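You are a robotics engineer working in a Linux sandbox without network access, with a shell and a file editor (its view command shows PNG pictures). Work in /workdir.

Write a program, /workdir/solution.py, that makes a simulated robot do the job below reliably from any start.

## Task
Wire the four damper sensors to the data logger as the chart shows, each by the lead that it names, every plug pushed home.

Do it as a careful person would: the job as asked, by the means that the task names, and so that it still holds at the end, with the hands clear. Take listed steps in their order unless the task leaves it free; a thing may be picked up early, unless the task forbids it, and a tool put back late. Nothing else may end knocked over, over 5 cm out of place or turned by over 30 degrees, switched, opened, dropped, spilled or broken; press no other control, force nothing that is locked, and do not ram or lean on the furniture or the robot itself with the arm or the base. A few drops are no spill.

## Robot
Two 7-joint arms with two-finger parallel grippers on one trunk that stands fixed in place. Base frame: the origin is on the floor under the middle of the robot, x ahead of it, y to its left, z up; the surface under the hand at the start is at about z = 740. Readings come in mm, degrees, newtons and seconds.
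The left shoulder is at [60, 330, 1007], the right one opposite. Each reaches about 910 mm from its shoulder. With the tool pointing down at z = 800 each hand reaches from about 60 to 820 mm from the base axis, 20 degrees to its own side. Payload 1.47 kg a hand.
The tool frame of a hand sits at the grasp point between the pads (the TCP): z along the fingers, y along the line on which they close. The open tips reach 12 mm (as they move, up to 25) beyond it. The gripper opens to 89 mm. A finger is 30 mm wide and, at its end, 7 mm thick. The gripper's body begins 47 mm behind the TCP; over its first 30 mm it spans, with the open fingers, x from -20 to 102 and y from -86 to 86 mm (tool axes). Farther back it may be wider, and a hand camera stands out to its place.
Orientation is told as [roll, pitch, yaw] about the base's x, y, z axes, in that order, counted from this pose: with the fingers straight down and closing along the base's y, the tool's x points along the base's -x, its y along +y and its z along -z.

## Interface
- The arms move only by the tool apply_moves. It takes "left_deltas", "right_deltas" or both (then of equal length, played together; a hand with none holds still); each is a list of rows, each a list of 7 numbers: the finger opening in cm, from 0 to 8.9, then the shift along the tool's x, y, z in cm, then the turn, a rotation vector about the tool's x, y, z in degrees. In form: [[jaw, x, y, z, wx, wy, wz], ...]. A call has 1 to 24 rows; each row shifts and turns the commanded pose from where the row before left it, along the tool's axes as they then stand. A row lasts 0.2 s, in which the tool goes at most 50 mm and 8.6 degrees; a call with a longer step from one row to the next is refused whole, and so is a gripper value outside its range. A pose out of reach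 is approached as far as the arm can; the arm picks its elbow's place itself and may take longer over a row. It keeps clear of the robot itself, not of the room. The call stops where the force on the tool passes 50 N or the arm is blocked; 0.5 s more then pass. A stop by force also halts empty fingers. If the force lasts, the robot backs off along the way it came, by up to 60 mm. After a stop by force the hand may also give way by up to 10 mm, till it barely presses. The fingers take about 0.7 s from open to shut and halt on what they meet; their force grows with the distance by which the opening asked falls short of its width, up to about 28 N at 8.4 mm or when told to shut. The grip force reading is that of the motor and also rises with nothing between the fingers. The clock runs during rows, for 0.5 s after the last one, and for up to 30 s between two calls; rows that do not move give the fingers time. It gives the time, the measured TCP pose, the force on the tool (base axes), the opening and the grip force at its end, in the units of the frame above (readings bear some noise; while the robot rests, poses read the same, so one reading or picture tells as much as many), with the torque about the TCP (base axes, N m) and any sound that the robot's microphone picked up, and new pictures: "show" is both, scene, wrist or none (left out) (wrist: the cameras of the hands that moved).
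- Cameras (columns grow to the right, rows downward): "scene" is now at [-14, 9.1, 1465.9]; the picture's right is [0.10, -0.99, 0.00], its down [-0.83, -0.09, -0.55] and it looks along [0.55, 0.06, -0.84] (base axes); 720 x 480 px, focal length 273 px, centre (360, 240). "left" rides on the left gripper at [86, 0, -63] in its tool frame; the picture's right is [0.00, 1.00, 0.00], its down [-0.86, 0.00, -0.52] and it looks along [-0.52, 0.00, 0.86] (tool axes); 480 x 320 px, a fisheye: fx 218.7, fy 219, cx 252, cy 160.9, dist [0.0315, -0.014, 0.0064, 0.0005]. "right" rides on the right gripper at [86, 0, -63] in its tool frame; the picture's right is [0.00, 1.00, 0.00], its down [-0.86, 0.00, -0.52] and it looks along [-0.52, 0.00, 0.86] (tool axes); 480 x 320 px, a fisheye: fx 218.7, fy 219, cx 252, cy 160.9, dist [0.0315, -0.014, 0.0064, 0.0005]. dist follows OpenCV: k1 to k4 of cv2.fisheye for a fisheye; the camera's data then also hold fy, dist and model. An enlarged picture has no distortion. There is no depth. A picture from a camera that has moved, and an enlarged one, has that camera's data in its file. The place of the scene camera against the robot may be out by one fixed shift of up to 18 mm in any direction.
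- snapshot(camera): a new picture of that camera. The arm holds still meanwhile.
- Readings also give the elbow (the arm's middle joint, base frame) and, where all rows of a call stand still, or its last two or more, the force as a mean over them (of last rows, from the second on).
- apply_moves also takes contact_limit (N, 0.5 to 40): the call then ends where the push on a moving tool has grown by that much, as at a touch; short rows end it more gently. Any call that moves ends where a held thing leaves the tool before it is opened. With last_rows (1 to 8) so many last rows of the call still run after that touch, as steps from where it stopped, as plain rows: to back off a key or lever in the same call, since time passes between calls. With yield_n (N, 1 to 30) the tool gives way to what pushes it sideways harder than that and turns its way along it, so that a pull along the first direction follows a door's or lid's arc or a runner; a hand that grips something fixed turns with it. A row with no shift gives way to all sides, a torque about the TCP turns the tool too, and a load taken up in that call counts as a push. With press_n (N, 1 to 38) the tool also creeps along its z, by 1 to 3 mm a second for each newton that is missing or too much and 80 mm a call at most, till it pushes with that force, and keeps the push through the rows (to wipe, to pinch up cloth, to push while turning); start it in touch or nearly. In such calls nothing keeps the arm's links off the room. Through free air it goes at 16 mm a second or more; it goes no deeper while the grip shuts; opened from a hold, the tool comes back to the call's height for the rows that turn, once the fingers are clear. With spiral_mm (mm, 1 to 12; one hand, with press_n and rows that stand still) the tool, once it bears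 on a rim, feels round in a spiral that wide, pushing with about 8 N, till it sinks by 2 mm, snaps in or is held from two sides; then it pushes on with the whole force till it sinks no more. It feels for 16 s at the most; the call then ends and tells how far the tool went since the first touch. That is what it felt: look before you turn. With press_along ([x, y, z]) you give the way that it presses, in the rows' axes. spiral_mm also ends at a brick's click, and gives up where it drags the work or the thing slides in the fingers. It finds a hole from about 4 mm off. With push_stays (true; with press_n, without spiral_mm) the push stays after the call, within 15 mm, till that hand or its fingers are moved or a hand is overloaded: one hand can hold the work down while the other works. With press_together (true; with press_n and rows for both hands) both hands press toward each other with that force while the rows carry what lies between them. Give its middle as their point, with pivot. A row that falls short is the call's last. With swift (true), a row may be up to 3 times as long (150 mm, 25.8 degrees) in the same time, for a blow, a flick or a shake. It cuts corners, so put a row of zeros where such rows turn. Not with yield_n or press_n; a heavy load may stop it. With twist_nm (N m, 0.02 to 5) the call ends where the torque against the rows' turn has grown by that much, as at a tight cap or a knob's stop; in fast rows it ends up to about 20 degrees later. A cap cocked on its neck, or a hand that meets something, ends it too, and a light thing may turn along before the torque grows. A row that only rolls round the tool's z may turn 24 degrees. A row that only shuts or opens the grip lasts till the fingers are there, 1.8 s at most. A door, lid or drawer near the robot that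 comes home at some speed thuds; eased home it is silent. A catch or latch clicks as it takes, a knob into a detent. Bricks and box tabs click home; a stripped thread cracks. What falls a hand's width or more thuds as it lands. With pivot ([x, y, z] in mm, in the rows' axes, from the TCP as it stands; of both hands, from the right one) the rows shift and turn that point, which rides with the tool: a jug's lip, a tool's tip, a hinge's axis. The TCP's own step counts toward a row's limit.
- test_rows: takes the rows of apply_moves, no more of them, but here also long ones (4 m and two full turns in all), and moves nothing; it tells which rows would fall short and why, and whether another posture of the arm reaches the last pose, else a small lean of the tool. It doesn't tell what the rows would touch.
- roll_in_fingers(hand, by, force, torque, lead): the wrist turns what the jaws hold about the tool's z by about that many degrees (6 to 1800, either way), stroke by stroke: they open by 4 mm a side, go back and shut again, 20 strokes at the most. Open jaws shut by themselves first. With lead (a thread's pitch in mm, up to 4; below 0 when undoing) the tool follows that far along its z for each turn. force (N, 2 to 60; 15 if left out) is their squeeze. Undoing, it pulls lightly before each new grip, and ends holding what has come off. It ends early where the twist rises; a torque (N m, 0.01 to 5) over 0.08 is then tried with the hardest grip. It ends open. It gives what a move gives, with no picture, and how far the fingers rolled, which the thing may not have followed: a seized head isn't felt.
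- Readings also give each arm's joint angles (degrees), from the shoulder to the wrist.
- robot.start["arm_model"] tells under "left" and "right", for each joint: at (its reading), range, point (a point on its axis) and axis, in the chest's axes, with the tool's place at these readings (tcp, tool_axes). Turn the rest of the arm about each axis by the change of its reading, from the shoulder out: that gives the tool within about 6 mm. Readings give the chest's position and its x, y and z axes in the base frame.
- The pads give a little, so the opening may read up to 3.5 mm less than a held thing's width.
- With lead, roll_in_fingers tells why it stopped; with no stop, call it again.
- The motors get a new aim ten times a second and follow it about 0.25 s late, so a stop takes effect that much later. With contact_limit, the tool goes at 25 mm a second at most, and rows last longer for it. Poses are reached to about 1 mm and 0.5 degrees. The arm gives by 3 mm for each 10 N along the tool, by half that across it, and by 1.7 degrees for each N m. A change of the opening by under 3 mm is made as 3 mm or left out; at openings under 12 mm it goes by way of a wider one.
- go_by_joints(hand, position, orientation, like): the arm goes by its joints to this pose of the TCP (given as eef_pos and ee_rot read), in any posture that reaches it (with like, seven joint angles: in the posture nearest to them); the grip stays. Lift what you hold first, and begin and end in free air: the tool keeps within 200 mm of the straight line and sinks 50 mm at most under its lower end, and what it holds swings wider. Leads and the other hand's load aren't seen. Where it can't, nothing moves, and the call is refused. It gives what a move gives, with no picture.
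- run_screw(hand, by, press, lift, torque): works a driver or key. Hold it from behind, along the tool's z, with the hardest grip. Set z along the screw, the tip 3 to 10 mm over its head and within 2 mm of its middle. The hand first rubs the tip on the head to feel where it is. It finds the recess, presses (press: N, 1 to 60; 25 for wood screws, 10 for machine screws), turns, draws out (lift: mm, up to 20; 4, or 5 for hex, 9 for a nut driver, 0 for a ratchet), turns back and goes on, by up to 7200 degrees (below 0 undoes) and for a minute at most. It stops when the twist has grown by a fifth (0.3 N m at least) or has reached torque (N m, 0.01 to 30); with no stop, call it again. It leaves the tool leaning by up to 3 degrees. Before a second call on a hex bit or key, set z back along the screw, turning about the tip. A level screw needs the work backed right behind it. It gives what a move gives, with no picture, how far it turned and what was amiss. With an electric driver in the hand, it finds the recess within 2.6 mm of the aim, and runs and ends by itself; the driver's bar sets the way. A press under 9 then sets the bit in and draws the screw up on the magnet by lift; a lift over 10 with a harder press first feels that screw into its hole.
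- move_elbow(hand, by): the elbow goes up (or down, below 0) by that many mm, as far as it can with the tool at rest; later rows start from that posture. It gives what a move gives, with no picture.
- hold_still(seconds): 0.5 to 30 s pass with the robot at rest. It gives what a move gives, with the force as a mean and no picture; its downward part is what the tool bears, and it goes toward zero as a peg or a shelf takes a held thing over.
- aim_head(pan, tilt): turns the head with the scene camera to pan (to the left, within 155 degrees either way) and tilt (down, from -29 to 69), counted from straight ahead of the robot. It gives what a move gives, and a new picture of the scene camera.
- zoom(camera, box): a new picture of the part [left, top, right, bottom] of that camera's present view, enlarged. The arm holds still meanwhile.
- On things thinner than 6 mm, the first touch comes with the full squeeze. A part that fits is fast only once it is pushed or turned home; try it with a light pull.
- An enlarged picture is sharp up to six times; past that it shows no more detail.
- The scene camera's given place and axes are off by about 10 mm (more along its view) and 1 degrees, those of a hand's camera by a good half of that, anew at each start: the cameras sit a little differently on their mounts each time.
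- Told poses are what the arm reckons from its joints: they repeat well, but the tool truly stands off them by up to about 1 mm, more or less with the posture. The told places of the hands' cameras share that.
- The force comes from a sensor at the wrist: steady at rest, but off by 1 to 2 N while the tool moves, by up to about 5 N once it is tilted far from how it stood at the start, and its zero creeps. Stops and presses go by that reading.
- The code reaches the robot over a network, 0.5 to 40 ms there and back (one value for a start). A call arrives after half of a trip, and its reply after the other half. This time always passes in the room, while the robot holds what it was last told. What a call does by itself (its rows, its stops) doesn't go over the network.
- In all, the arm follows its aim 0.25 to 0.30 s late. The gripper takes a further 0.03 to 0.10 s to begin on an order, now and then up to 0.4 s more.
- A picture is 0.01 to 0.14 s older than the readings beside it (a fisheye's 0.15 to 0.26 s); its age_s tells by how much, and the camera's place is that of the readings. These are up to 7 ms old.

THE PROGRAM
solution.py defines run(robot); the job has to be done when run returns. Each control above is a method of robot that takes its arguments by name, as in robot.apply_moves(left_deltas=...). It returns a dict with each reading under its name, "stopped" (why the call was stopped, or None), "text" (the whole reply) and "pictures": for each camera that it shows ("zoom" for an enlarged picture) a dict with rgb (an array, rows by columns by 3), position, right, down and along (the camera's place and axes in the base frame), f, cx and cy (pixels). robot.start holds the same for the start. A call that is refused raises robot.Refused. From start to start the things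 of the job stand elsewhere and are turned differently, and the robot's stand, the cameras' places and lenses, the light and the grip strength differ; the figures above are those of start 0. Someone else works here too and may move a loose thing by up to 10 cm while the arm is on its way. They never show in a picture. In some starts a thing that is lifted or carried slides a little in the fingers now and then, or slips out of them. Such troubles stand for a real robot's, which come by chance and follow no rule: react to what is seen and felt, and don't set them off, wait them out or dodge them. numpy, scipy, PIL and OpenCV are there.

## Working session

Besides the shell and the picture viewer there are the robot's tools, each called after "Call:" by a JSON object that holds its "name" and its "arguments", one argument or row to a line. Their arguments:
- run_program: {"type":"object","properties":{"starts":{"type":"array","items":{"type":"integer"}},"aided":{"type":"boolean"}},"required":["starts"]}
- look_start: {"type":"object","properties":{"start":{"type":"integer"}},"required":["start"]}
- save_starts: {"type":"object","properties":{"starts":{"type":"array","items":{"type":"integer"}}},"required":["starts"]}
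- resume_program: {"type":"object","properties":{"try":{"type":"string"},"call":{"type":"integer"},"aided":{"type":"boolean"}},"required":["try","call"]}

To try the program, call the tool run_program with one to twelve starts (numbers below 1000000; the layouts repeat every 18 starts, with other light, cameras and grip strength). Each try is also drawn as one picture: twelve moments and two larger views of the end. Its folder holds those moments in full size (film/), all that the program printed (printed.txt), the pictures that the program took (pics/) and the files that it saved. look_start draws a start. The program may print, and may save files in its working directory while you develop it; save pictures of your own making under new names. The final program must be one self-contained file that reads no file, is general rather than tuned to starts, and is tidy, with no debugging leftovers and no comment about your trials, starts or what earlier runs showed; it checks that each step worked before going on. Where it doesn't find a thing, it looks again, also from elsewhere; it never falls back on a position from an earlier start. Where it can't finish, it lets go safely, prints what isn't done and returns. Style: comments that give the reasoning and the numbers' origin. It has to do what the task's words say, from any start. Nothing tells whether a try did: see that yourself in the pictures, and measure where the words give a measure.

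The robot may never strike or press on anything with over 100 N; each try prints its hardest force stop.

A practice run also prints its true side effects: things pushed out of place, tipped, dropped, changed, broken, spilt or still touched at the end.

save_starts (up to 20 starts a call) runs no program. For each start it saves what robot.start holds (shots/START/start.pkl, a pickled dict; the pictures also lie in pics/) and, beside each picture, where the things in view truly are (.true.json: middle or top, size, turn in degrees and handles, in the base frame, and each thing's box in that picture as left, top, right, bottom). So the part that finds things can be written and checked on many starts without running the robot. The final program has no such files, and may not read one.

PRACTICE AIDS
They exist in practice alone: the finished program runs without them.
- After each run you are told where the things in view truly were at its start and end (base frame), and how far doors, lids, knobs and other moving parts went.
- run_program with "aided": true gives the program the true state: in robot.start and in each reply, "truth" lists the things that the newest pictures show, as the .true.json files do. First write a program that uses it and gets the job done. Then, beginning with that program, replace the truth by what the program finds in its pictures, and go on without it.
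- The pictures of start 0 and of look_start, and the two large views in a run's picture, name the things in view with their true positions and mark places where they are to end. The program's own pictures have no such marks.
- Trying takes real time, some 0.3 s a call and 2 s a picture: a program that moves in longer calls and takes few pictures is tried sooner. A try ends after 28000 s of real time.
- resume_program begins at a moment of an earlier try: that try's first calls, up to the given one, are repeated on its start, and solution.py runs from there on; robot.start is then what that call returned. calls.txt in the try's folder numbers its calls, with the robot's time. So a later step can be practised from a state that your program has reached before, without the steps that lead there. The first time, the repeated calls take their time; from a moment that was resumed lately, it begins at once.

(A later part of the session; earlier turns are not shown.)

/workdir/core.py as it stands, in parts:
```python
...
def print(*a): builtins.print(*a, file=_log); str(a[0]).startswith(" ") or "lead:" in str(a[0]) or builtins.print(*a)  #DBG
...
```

Call:
{"name": "run_program", "arguments": {
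  "starts": [72,73,74,75,76,77,78,79,80,81,82,83]
}}

```text
start 72: the program ran to its end; ended at 379 s after 327 calls; force stops 0; side effects: none; picture: runs/025_start72/film.png
truly, at the start (base frame, mm): yellow lead middle [405.0, 35.0, 744.0]; yellow plug middle [399.0, 301.0, 747.0], turned -97.0 degrees; yellow plug middle [416.0, -233.0, 747.0], turned -73.0 degrees; blue lead middle [406.0, -58.0, 761.0]; blue plug middle [531.0, 151.0, 839.0], turned 43.0 degrees; blue plug middle [356.0, -314.0, 747.0], turned -118.0 degrees; green lead middle [443.0, 131.0, 744.0]; green plug middle [403.0, 398.0, 747.0], turned -95.0 degrees; green plug middle [482.0, -135.0, 747.0], turned -66.0 degrees; red lead middle [387.0, 103.0, 743.0]; red plug middle [443.0, 365.0, 747.0], turned -97.0 degrees; red plug middle [336.0, -158.0, 747.0], turned -100.0 degrees
truly, at the end (base frame, mm): yellow lead middle [407.0, 176.0, 766.0]; yellow plug middle [493.0, 380.0, 785.0], turned -89.0 degrees; yellow plug middle [493.0, 81.0, 785.0], turned 126.0 degrees; blue lead middle [400.0, 87.0, 762.0]; blue plug middle [493.0, 280.0, 785.0], turned -89.0 degrees; blue plug middle [493.0, -43.0, 785.0], turned -66.0 degrees; green lead middle [396.0, 16.0, 764.0]; green plug middle [493.0, 143.0, 785.0], turned 49.0 degrees; green plug middle [493.0, -180.0, 785.0], turned -90.0 degrees; red lead middle [399.0, -83.0, 764.0]; red plug middle [493.0, 19.0, 785.0], turned 80.0 degrees; red plug middle [493.0, -280.0, 785.0], turned 89.0 degrees
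yellow lead: sockets 1 (sensor) and 4 (logger), counted from the left
blue lead: sockets 2 (sensor) and 6 (logger), counted from the left
green lead: sockets 7 (sensor) and 3 (logger), counted from the left
red lead: sockets 8 (sensor) and 5 (logger), counted from the left
all four leads are plugged in and pushed home

start 73: the program ran to its end; ended at 360 s after 318 calls; force stops 0; side effects: none; picture: runs/025_start73/film.png
truly, at the start (base frame, mm): yellow lead middle [454.0, -79.0, 743.0]; yellow plug middle [469.0, 191.0, 748.0], turned -96.0 degrees; yellow plug middle [446.0, -349.0, 747.0], turned -21.0 degrees; blue lead middle [483.0, 70.0, 744.0]; blue plug middle [414.0, 331.0, 747.0], turned -50.0 degrees; blue plug middle [537.0, -191.0, 747.0], turned -98.0 degrees; green lead middle [503.0, -117.0, 743.0]; green plug middle [527.0, 150.0, 747.0], turned -97.0 degrees; green plug middle [484.0, -384.0, 747.0], turned -87.0 degrees; red lead middle [397.0, -87.0, 743.0]; red plug middle [403.0, 182.0, 747.0], turned -87.0 degrees; red plug middle [391.0, -357.0, 747.0], turned -92.0 degrees
truly, at the end (base frame, mm): yellow lead middle [423.0, 118.0, 759.0]; yellow plug middle [543.0, 280.0, 785.0], turned -90.0 degrees; yellow plug middle [543.0, -19.0, 785.0], turned -152.0 degrees; blue lead middle [425.0, 20.0, 762.0]; blue plug middle [543.0, 180.0, 785.0], turned 64.0 degrees; blue plug middle [543.0, -143.0, 785.0], turned -16.0 degrees; green lead middle [427.0, -120.0, 758.0]; green plug middle [543.0, 43.0, 785.0], turned -14.0 degrees; green plug middle [543.0, -280.0, 785.0], turned -142.0 degrees; red lead middle [421.0, -229.0, 759.0]; red plug middle [543.0, -81.0, 785.0], turned 26.0 degrees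; red plug middle [543.0, -380.0, 785.0], turned 175.0 degrees
yellow lead: sockets 1 (sensor) and 4 (logger), counted from the left
blue lead: sockets 2 (sensor) and 6 (logger), counted from the left
green lead: sockets 7 (sensor) and 3 (logger), counted from the left
red lead: sockets 8 (sensor) and 5 (logger), counted from the left
all four leads are plugged in and pushed home

start 74: the program ran to its end; ended at 411 s after 347 calls; force stops 0; side effects: none; picture: runs/025_start74/film.png
truly, at the start (base frame, mm): yellow lead middle [436.0, 12.0, 744.0]; yellow plug middle [396.0, 272.0, 747.0], turned -55.0 degrees; yellow plug middle [491.0, -249.0, 747.0], turned -132.0 degrees; blue lead middle [359.0, 94.0, 743.0]; blue plug middle [340.0, 363.0, 747.0], turned -81.0 degrees; blue plug middle [378.0, -175.0, 747.0], turned -94.0 degrees; green lead middle [427.0, -48.0, 745.0]; green plug middle [458.0, 217.0, 747.0], turned 119.0 degrees; green plug middle [396.0, -314.0, 747.0], turned -73.0 degrees; red lead middle [439.0, 109.0, 746.0]; red plug middle [399.0, 373.0, 747.0], turned -56.0 degrees; red plug middle [427.0, -159.0, 750.0], turned -21.0 degrees
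truly, at the end (base frame, mm): yellow lead middle [391.0, 141.0, 763.0]; yellow plug middle [493.0, 330.0, 785.0], turned -90.0 degrees; yellow plug middle [493.0, 31.0, 785.0], turned 156.0 degrees; blue lead middle [375.0, 68.0, 760.0]; blue plug middle [493.0, 230.0, 785.0], turned 13.0 degrees; blue plug middle [493.0, -93.0, 785.0], turned -133.0 degrees; green lead middle [379.0, -64.0, 760.0]; green plug middle [492.0, 93.0, 785.0], turned 60.0 degrees; green plug middle [493.0, -230.0, 785.0], turned 106.0 degrees; red lead middle [400.0, -135.0, 759.0]; red plug middle [493.0, -31.0, 785.0], turned 86.0 degrees; red plug middle [493.0, -330.0, 785.0], turned 97.0 degrees
yellow lead: sockets 1 (sensor) and 4 (logger), counted from the left
blue lead: sockets 2 (sensor) and 6 (logger), counted from the left
green lead: sockets 7 (sensor) and 3 (logger), counted from the left
red lead: sockets 8 (sensor) and 5 (logger), counted from the left
all four leads are plugged in and pushed home

start 75: the program ran to its end; ended at 360 s after 318 calls; force stops 0; side effects: none; picture: runs/025_start75/film.png
truly, at the start (base frame, mm): yellow lead middle [394.0, -145.0, 743.0]; yellow plug middle [398.0, 125.0, 747.0], turned -100.0 degrees; yellow plug middle [390.0, -415.0, 747.0], turned -84.0 degrees; blue lead middle [293.0, -96.0, 743.0]; blue plug middle [286.0, 174.0, 747.0], turned -85.0 degrees; blue plug middle [298.0, -365.0, 747.0], turned -95.0 degrees; green lead middle [471.0, 66.0, 743.0]; green plug middle [479.0, 336.0, 747.0], turned -101.0 degrees; green plug middle [465.0, -204.0, 747.0], turned -80.0 degrees; red lead middle [365.0, 57.0, 743.0]; red plug middle [375.0, 326.0, 747.0], turned -88.0 degrees; red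 plug middle [356.0, -213.0, 747.0], turned -93.0 degrees; wiring chart middle [770.0, 36.0, 923.0], turned -84.0 degrees
truly, at the end (base frame, mm): yellow lead middle [396.0, 87.0, 765.0]; yellow plug middle [493.0, 280.0, 785.0], turned 72.0 degrees; yellow plug middle [493.0, -19.0, 785.0], turned 104.0 degrees; blue lead middle [375.0, 16.0, 762.0]; blue plug middle [493.0, 180.0, 785.0], turned -179.0 degrees; blue plug middle [493.0, -143.0, 785.0], turned -117.0 degrees; green lead middle [378.0, -116.0, 757.0]; green plug middle [493.0, 43.0, 785.0], turned 11.0 degrees; green plug middle [493.0, -280.0, 785.0], turned 158.0 degrees; red lead middle [385.0, -196.0, 763.0]; red plug middle [493.0, -81.0, 785.0], turned 37.0 degrees; red plug middle [493.0, -380.0, 785.0], turned 113.0 degrees
yellow lead: sockets 1 (sensor) and 4 (logger), counted from the left
blue lead: sockets 2 (sensor) and 6 (logger), counted from the left
green lead: sockets 7 (sensor) and 3 (logger), counted from the left
red lead: sockets 8 (sensor) and 5 (logger), counted from the left
all four leads are plugged in and pushed home

start 76: the program ran to its end; ended at 436 s after 350 calls; force stops 0; side effects: none; picture: runs/025_start76/film.png
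truly, at the start (base frame, mm): yellow lead middle [533.0, -78.0, 744.0]; yellow plug middle [489.0, 186.0, 747.0], turned -54.0 degrees; yellow plug middle [583.0, -341.0, 747.0], turned -81.0 degrees; blue lead middle [543.0, -83.0, 743.0]; blue plug middle [582.0, 182.0, 748.0], turned -98.0 degrees; blue plug middle [527.0, -350.0, 747.0], turned -93.0 degrees; green lead middle [575.0, 94.0, 743.0]; green plug middle [583.0, 362.0, 747.0], turned -100.0 degrees; green plug middle [560.0, -175.0, 747.0], turned -103.0 degrees; red lead middle [525.0, 13.0, 743.0]; red plug middle [520.0, 277.0, 747.0], turned -80.0 degrees; red plug middle [511.0, -252.0, 747.0], turned -96.0 degrees
truly, at the end (base frame, mm): yellow lead middle [496.0, 184.0, 775.0]; yellow plug middle [593.0, 380.0, 785.0], turned -79.0 degrees; yellow plug middle [593.0, 81.0, 785.0], turned 107.0 degrees; blue lead middle [493.0, 111.0, 774.0]; blue plug middle [593.0, 280.0, 785.0], turned -29.0 degrees; blue plug middle [593.0, -43.0, 785.0], turned 105.0 degrees; green lead middle [491.0, -2.0, 774.0]; green plug middle [593.0, 143.0, 785.0], turned 147.0 degrees; green plug middle [593.0, -180.0, 785.0], turned 92.0 degrees; red lead middle [496.0, -93.0, 765.0]; red plug middle [593.0, 19.0, 785.0], turned 113.0 degrees; red plug middle [593.0, -280.0, 785.0], turned 179.0 degrees
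yellow lead: sockets 1 (sensor) and 4 (logger), counted from the left
blue lead: sockets 2 (sensor) and 6 (logger), counted from the left
green lead: sockets 7 (sensor) and 3 (logger), counted from the left
red lead: sockets 8 (sensor) and 5 (logger), counted from the left
all four leads are plugged in and pushed home

start 77: the program ran to its end; ended at 368 s after 320 calls; force stops 0; side effects: none; picture: runs/025_start77/film.png
truly, at the start (base frame, mm): yellow lead middle [447.0, 25.0, 743.0]; yellow plug middle [460.0, 294.0, 747.0], turned -99.0 degrees; yellow plug middle [400.0, -239.0, 747.0], turned -97.0 degrees; blue lead middle [333.0, -25.0, 743.0]; blue plug middle [329.0, 245.0, 747.0], turned -86.0 degrees; blue plug middle [336.0, -295.0, 747.0], turned -96.0 degrees; green lead middle [489.0, -63.0, 744.0]; green plug middle [476.0, 206.0, 747.0], turned -99.0 degrees; green plug middle [497.0, -332.0, 747.0], turned -145.0 degrees; red lead middle [506.0, -124.0, 743.0]; red plug middle [533.0, 133.0, 747.0], turned -88.0 degrees; red plug middle [442.0, -379.0, 747.0], turned -95.0 degrees
truly, at the end (base frame, mm): yellow lead middle [422.0, 123.0, 758.0]; yellow plug middle [542.0, 280.0, 784.0], turned 16.0 degrees; yellow plug middle [543.0, -19.0, 785.0], turned 158.0 degrees; blue lead middle [424.0, 20.0, 762.0]; blue plug middle [543.0, 180.0, 785.0], turned 156.0 degrees; blue plug middle [543.0, -143.0, 785.0], turned -162.0 degrees; green lead middle [427.0, -119.0, 759.0]; green plug middle [543.0, 43.0, 785.0], turned 4.0 degrees; green plug middle [543.0, -280.0, 785.0], turned -19.0 degrees; red lead middle [426.0, -220.0, 759.0]; red plug middle [543.0, -81.0, 785.0], turned 86.0 degrees;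 red plug middle [543.0, -380.0, 785.0], turned 130.0 degrees
yellow lead: sockets 1 (sensor) and 4 (logger), counted from the left
blue lead: sockets 2 (sensor) and 6 (logger), counted from the left
green lead: sockets 7 (sensor) and 3 (logger), counted from the left
red lead: sockets 8 (sensor) and 5 (logger), counted from the left
all four leads are plugged in and pushed home

start 78: the program ran to its end; ended at 450 s after 366 calls; force stops 0; side effects: none; picture: runs/025_start78/film.png
truly, at the start (base frame, mm): yellow lead middle [496.0, 78.0, 744.0]; yellow plug middle [498.0, 346.0, 747.0], turned -119.0 degrees; yellow plug middle [500.0, -190.0, 747.0], turned -32.0 degrees; blue lead middle [339.0, -57.0, 743.0]; blue plug middle [369.0, 211.0, 747.0], turned -93.0 degrees; blue plug middle [307.0, -325.0, 747.0], turned -104.0 degrees; green lead middle [474.0, 5.0, 743.0]; green plug middle [485.0, 273.0, 747.0], turned -98.0 degrees; green plug middle [470.0, -262.0, 747.0], turned -79.0 degrees; red lead middle [384.0, 60.0, 743.0]; red plug middle [383.0, 330.0, 747.0], turned -89.0 degrees; red plug middle [382.0, -210.0, 747.0], turned -90.0 degrees; wiring chart middle [799.0, 59.0, 923.0], turned -83.0 degrees
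truly, at the end (base frame, mm): yellow lead middle [373.0, 226.0, 760.0]; yellow plug middle [493.0, 380.0, 785.0], turned 73.0 degrees; yellow plug middle [493.0, 81.0, 785.0], turned -110.0 degrees; blue lead middle [375.0, 117.0, 760.0]; blue plug middle [493.0, 280.0, 785.0], turned 135.0 degrees; blue plug middle [493.0, -43.0, 785.0], turned 169.0 degrees; green lead middle [377.0, -21.0, 758.0]; green plug middle [493.0, 143.0, 785.0], turned 68.0 degrees; green plug middle [493.0, -180.0, 785.0], turned 167.0 degrees; red lead middle [371.0, -128.0, 759.0]; red plug middle [493.0, 19.0, 785.0], turned 48.0 degrees; red plug middle [493.0, -280.0, 785.0], turned -179.0 degrees
yellow lead: sockets 1 (sensor) and 4 (logger), counted from the left
blue lead: sockets 2 (sensor) and 6 (logger), counted from the left
green lead: sockets 7 (sensor) and 3 (logger), counted from the left
red lead: sockets 8 (sensor) and 5 (logger), counted from the left
all four leads are plugged in and pushed home

start 79: the program ran to its end; ended at 325 s after 299 calls; force stops 0; side effects: none; picture: runs/025_start79/film.png
truly, at the start (base frame, mm): yellow lead middle [456.0, 120.0, 743.0]; yellow plug middle [430.0, 389.0, 747.0], turned -112.0 degrees; yellow plug middle [478.0, -148.0, 747.0], turned -81.0 degrees; blue lead middle [292.0, -59.0, 743.0]; blue plug middle [286.0, 211.0, 747.0], turned -85.0 degrees; blue plug middle [298.0, -328.0, 747.0], turned -95.0 degrees; green lead middle [414.0, -45.0, 743.0]; green plug middle [415.0, 225.0, 747.0], turned -102.0 degrees; green plug middle [399.0, -314.0, 747.0], turned -81.0 degrees; red lead middle [344.0, 63.0, 743.0]; red plug middle [315.0, 332.0, 747.0], turned -79.0 degrees;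 red plug middle [373.0, -205.0, 747.0], turned -85.0 degrees; wiring chart middle [783.0, -3.0, 923.0], turned -92.0 degrees
truly, at the end (base frame, mm): yellow lead middle [372.0, 178.0, 758.0]; yellow plug middle [493.0, 330.0, 785.0], turned 137.0 degrees; yellow plug middle [493.0, 31.0, 785.0], turned -173.0 degrees; blue lead middle [374.0, 68.0, 762.0]; blue plug middle [492.0, 230.0, 785.0], turned -164.0 degrees; blue plug middle [493.0, -93.0, 785.0], turned 160.0 degrees; green lead middle [378.0, -67.0, 758.0]; green plug middle [493.0, 93.0, 785.0], turned 66.0 degrees; green plug middle [493.0, -230.0, 785.0], turned -17.0 degrees; red lead middle [371.0, -175.0, 759.0]; red plug middle [493.0, -31.0, 785.0], turned 45.0 degrees; red plug middle [493.0, -330.0, 785.0], turned 12.0 degrees
yellow lead: sockets 1 (sensor) and 4 (logger), counted from the left
blue lead: sockets 2 (sensor) and 6 (logger), counted from the left
green lead: sockets 7 (sensor) and 3 (logger), counted from the left
red lead: sockets 8 (sensor) and 5 (logger), counted from the left
all four leads are plugged in and pushed home

start 80: the program ran to its end; ended at 392 s after 329 calls; force stops 0; side effects: none; picture: runs/025_start80/film.png
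truly, at the start (base frame, mm): yellow lead middle [411.0, 92.0, 743.0]; yellow plug middle [426.0, 358.0, 747.0], turned -99.0 degrees; yellow plug middle [393.0, -175.0, 747.0], turned -91.0 degrees; blue lead middle [312.0, 95.0, 743.0]; blue plug middle [286.0, 364.0, 747.0], turned -81.0 degrees; blue plug middle [338.0, -173.0, 747.0], turned -91.0 degrees; green lead middle [476.0, -103.0, 743.0]; green plug middle [474.0, 167.0, 747.0], turned -99.0 degrees; green plug middle [479.0, -372.0, 747.0], turned -78.0 degrees; red lead middle [419.0, -78.0, 744.0]; red plug middle [364.0, 184.0, 747.0], turned -84.0 degrees; red plug middle [434.0, -344.0, 747.0], turned -81.0 degrees; wiring chart middle [764.0, -36.0, 923.0], turned -93.0 degrees
truly, at the end (base frame, mm): yellow lead middle [372.0, 178.0, 758.0]; yellow plug middle [493.0, 330.0, 785.0], turned 29.0 degrees; yellow plug middle [493.0, 31.0, 785.0], turned 103.0 degrees; blue lead middle [374.0, 69.0, 762.0]; blue plug middle [493.0, 230.0, 785.0], turned -21.0 degrees; blue plug middle [493.0, -93.0, 785.0], turned 89.0 degrees; green lead middle [380.0, -84.0, 760.0]; green plug middle [493.0, 93.0, 785.0], turned -15.0 degrees; green plug middle [493.0, -230.0, 785.0], turned -113.0 degrees; red lead middle [382.0, -160.0, 766.0]; red plug middle [493.0, -31.0, 785.0], turned 10.0 degrees; red plug middle [493.0, -330.0, 785.0], turned 149.0 degrees
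yellow lead: sockets 1 (sensor) and 4 (logger), counted from the left
blue lead: sockets 2 (sensor) and 6 (logger), counted from the left
green lead: sockets 7 (sensor) and 3 (logger), counted from the left
red lead: sockets 8 (sensor) and 5 (logger), counted from the left
all four leads are plugged in and pushed home

start 81: the program ran to its end; ended at 436 s after 365 calls; force stops 0; side effects: none; picture: runs/025_start81/film.png
truly, at the start (base frame, mm): yellow lead middle [522.0, 6.0, 744.0]; yellow plug middle [511.0, 273.0, 747.0], turned -116.0 degrees; yellow plug middle [541.0, -259.0, 748.0], turned -79.0 degrees; blue lead middle [328.0, -119.0, 743.0]; blue plug middle [325.0, 151.0, 747.0], turned -86.0 degrees; blue plug middle [329.0, -388.0, 747.0], turned -96.0 degrees; green lead middle [519.0, -111.0, 743.0]; green plug middle [483.0, 153.0, 747.0], turned -94.0 degrees; green plug middle [545.0, -375.0, 747.0], turned -76.0 degrees; red lead middle [469.0, -198.0, 743.0]; red plug middle [417.0, 67.0, 747.0], turned -75.0 degrees; red plug middle [521.0, -462.0, 747.0], turned -80.0 degrees; wiring chart middle [845.0, 1.0, 923.0], turned -87.0 degrees
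truly, at the end (base frame, mm): yellow lead middle [424.0, 74.0, 759.0]; yellow plug middle [542.0, 230.0, 785.0], turned -161.0 degrees; yellow plug middle [543.0, -69.0, 785.0], turned -149.0 degrees; blue lead middle [424.0, -32.0, 762.0]; blue plug middle [543.0, 130.0, 785.0], turned -137.0 degrees; blue plug middle [543.0, -193.0, 785.0], turned 147.0 degrees; green lead middle [426.0, -165.0, 758.0]; green plug middle [543.0, -7.0, 785.0], turned 136.0 degrees; green plug middle [543.0, -330.0, 785.0], turned -137.0 degrees; red lead middle [421.0, -280.0, 760.0]; red plug middle [543.0, -131.0, 785.0], turned 57.0 degrees; red plug middle [543.0, -430.0, 785.0], turned -6.0 degrees
yellow lead: sockets 1 (sensor) and 4 (logger), counted from the left
blue lead: sockets 2 (sensor) and 6 (logger), counted from the left
green lead: sockets 7 (sensor) and 3 (logger), counted from the left
red lead: sockets 8 (sensor) and 5 (logger), counted from the left
all four leads are plugged in and pushed home

start 82: the program ran to its end; ended at 350 s after 316 calls; force stops 0; side effects: none; picture: runs/025_start82/film.png
truly, at the start (base frame, mm): yellow lead middle [350.0, 98.0, 743.0]; yellow plug middle [360.0, 368.0, 747.0], turned -135.0 degrees; yellow plug middle [347.0, -172.0, 748.0], turned -85.0 degrees; blue lead middle [369.0, 14.0, 743.0]; blue plug middle [422.0, 278.0, 747.0], turned -90.0 degrees; blue plug middle [317.0, -250.0, 747.0], turned -91.0 degrees; green lead middle [417.0, 205.0, 743.0]; green plug middle [402.0, 475.0, 747.0], turned -97.0 degrees; green plug middle [433.0, -64.0, 747.0], turned -75.0 degrees; red lead middle [271.0, 40.0, 743.0]; red plug middle [283.0, 309.0, 747.0], turned -88.0 degrees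; red plug middle [260.0, -230.0, 747.0], turned -93.0 degrees; wiring chart middle [701.0, -20.0, 923.0], turned -91.0 degrees
truly, at the end (base frame, mm): yellow lead middle [321.0, 279.0, 760.0]; yellow plug middle [443.0, 430.0, 785.0], turned 117.0 degrees; yellow plug middle [443.0, 131.0, 785.0], turned 155.0 degrees; blue lead middle [330.0, 152.0, 762.0]; blue plug middle [443.0, 330.0, 785.0], turned 66.0 degrees; blue plug middle [443.0, 7.0, 785.0], turned -152.0 degrees; green lead middle [341.0, 61.0, 765.0]; green plug middle [443.0, 193.0, 785.0], turned 83.0 degrees; green plug middle [443.0, -129.0, 785.0], turned -56.0 degrees; red lead middle [320.0, -78.0, 760.0]; red plug middle [443.0, 69.0, 785.0], turned 8.0 degrees; red plug middle [443.0, -230.0, 785.0], turned -144.0 degrees
yellow lead: sockets 1 (sensor) and 4 (logger), counted from the left
blue lead: sockets 2 (sensor) and 6 (logger), counted from the left
green lead: sockets 7 (sensor) and 3 (logger), counted from the left
red lead: sockets 8 (sensor) and 5 (logger), counted from the left
all four leads are plugged in and pushed home

start 83: the program ran to its end; ended at 391 s after 344 calls; force stops 0; side effects: none; picture: runs/025_start83/film.png
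truly, at the start (base frame, mm): yellow lead middle [335.0, -38.0, 743.0]; yellow plug middle [326.0, 231.0, 747.0], turned -100.0 degrees; yellow plug middle [345.0, -308.0, 747.0], turned -77.0 degrees; blue lead middle [252.0, 70.0, 743.0]; blue plug middle [230.0, 339.0, 747.0], turned -82.0 degrees; blue plug middle [273.0, -199.0, 747.0], turned -92.0 degrees; green lead middle [424.0, 3.0, 743.0]; green plug middle [423.0, 266.0, 747.0], turned -89.0 degrees; green plug middle [386.0, -257.0, 747.0], turned -90.0 degrees; red lead middle [379.0, 113.0, 744.0]; red plug middle [325.0, 376.0, 747.0], turned -71.0 degrees; red plug middle [436.0, -147.0, 748.0], turned -85.0 degrees; wiring chart middle [734.0, 1.0, 923.0], turned -82.0 degrees
truly, at the end (base frame, mm): yellow lead middle [343.0, 189.0, 764.0]; yellow plug middle [443.0, 380.0, 785.0], turned 32.0 degrees; yellow plug middle [443.0, 81.0, 785.0], turned 124.0 degrees; blue lead middle [325.0, 118.0, 760.0]; blue plug middle [443.0, 280.0, 785.0], turned -90.0 degrees; blue plug middle [443.0, -43.0, 785.0], turned 115.0 degrees; green lead middle [328.0, -21.0, 758.0]; green plug middle [443.0, 143.0, 785.0], turned 135.0 degrees; green plug middle [443.0, -180.0, 785.0], turned 130.0 degrees; red lead middle [339.0, -94.0, 759.0]; red plug middle [443.0, 19.0, 785.0], turned 3.0 degrees; red plug middle [443.0, -280.0, 785.0], turned 76.0 degrees
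yellow lead: sockets 1 (sensor) and 4 (logger), counted from the left
blue lead: sockets 2 (sensor) and 6 (logger), counted from the left
green lead: sockets 7 (sensor) and 3 (logger), counted from the left
red lead: sockets 8 (sensor) and 5 (logger), counted from the left
all four leads are plugged in and pushed home
```

```bash
cd /workdir; md5sum solution.py final.py; ls runs | tail -13; ls runs/025_start72 runs/025_start72/film; grep -c "trying again\|looking again\|not done\|does not seem" runs/025_*/printed.txt
```

```text
1011eb04a74228138e6e8c138273461e  solution.py
1011eb04a74228138e6e8c138273461e  final.py
024_start58
025_start72
025_start73
025_start74
025_start75
025_start76
025_start77
025_start78
025_start79
025_start80
025_start81
025_start82
025_start83
runs/025_start72:
calls.txt
film
film.png
pics
printed.txt
solution.py

runs/025_start72/film:
00_0s.png
01_29s.png
02_50s.png
03_76s.png
04_95s.png
05_120s.png
06_145s.png
07_181s.png
08_213s.png
09_267s.png
10_314s.png
11_379s.png
runs/025_start72/printed.txt:0
runs/025_start73/printed.txt:0
runs/025_start74/printed.txt:0
runs/025_start75/printed.txt:0
runs/025_start76/printed.txt:0
runs/025_start77/printed.txt:0
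runs/025_start78/printed.txt:0
runs/025_start79/printed.txt:0
runs/025_start80/printed.txt:0
runs/025_start81/printed.txt:0
runs/025_start82/printed.txt:0
runs/025_start83/printed.txt:0
```

View /workdir/runs/025_start72/film.png

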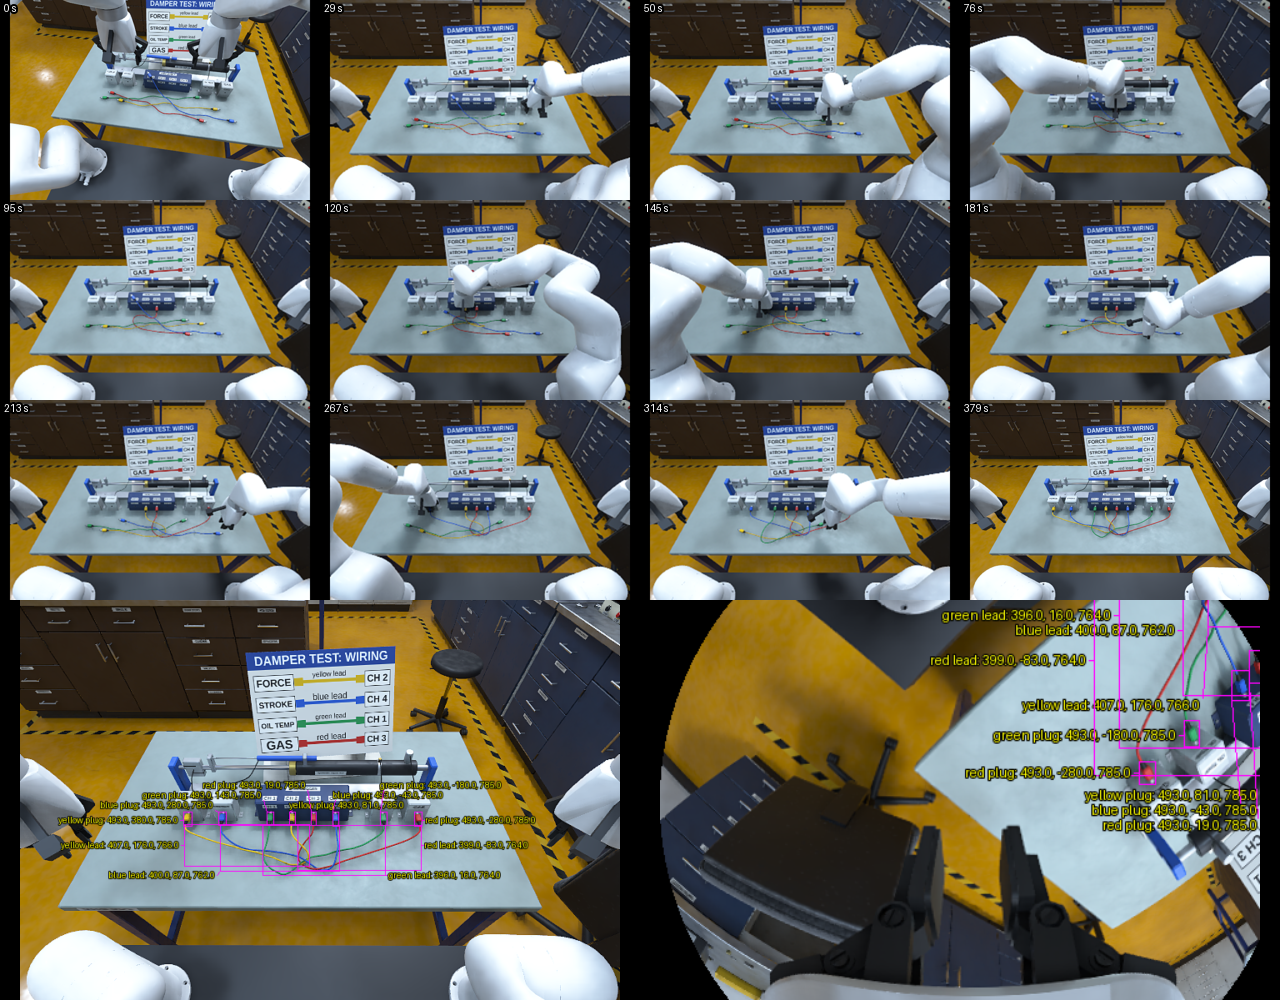

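```bash
cd /workdir; python3 - <<'EOF'
import glob,cv2,numpy as np
rows=[]
for s in (74,77,79,81):
    p=sorted(glob.glob(f'runs/025_start{s}/pics/*.png'))[-2:]
    ims=[cv2.imread(x) for x in p]
    print(p,[i.shape for i in ims])
    row=np.hstack([i[:int(i.shape[0]*0.55)] for i in ims])
    cv2.putText(row,str(s),(5,25),0,0.9,(0,0,255),2)
    rows.append(row)
w=min(r.shape[1] for r in rows)
cv2.imwrite('v/end025.png',np.vstack([r[:,:w] for r in rows]))
EOF
```

```text
['runs/025_start74/pics/386_zoom.png', 'runs/025_start74/pics/387_zoom.png'] [(480, 720, 3), (480, 720, 3)]
['runs/025_start77/pics/356_zoom.png', 'runs/025_start77/pics/357_zoom.png'] [(480, 720, 3), (480, 720, 3)]
['runs/025_start79/pics/333_zoom.png', 'runs/025_start79/pics/334_zoom.png'] [(480, 720, 3), (480, 720, 3)]
['runs/025_start81/pics/405_zoom.png', 'runs/025_start81/pics/406_zoom.png'] [(480, 720, 3), (480, 720, 3)]
```

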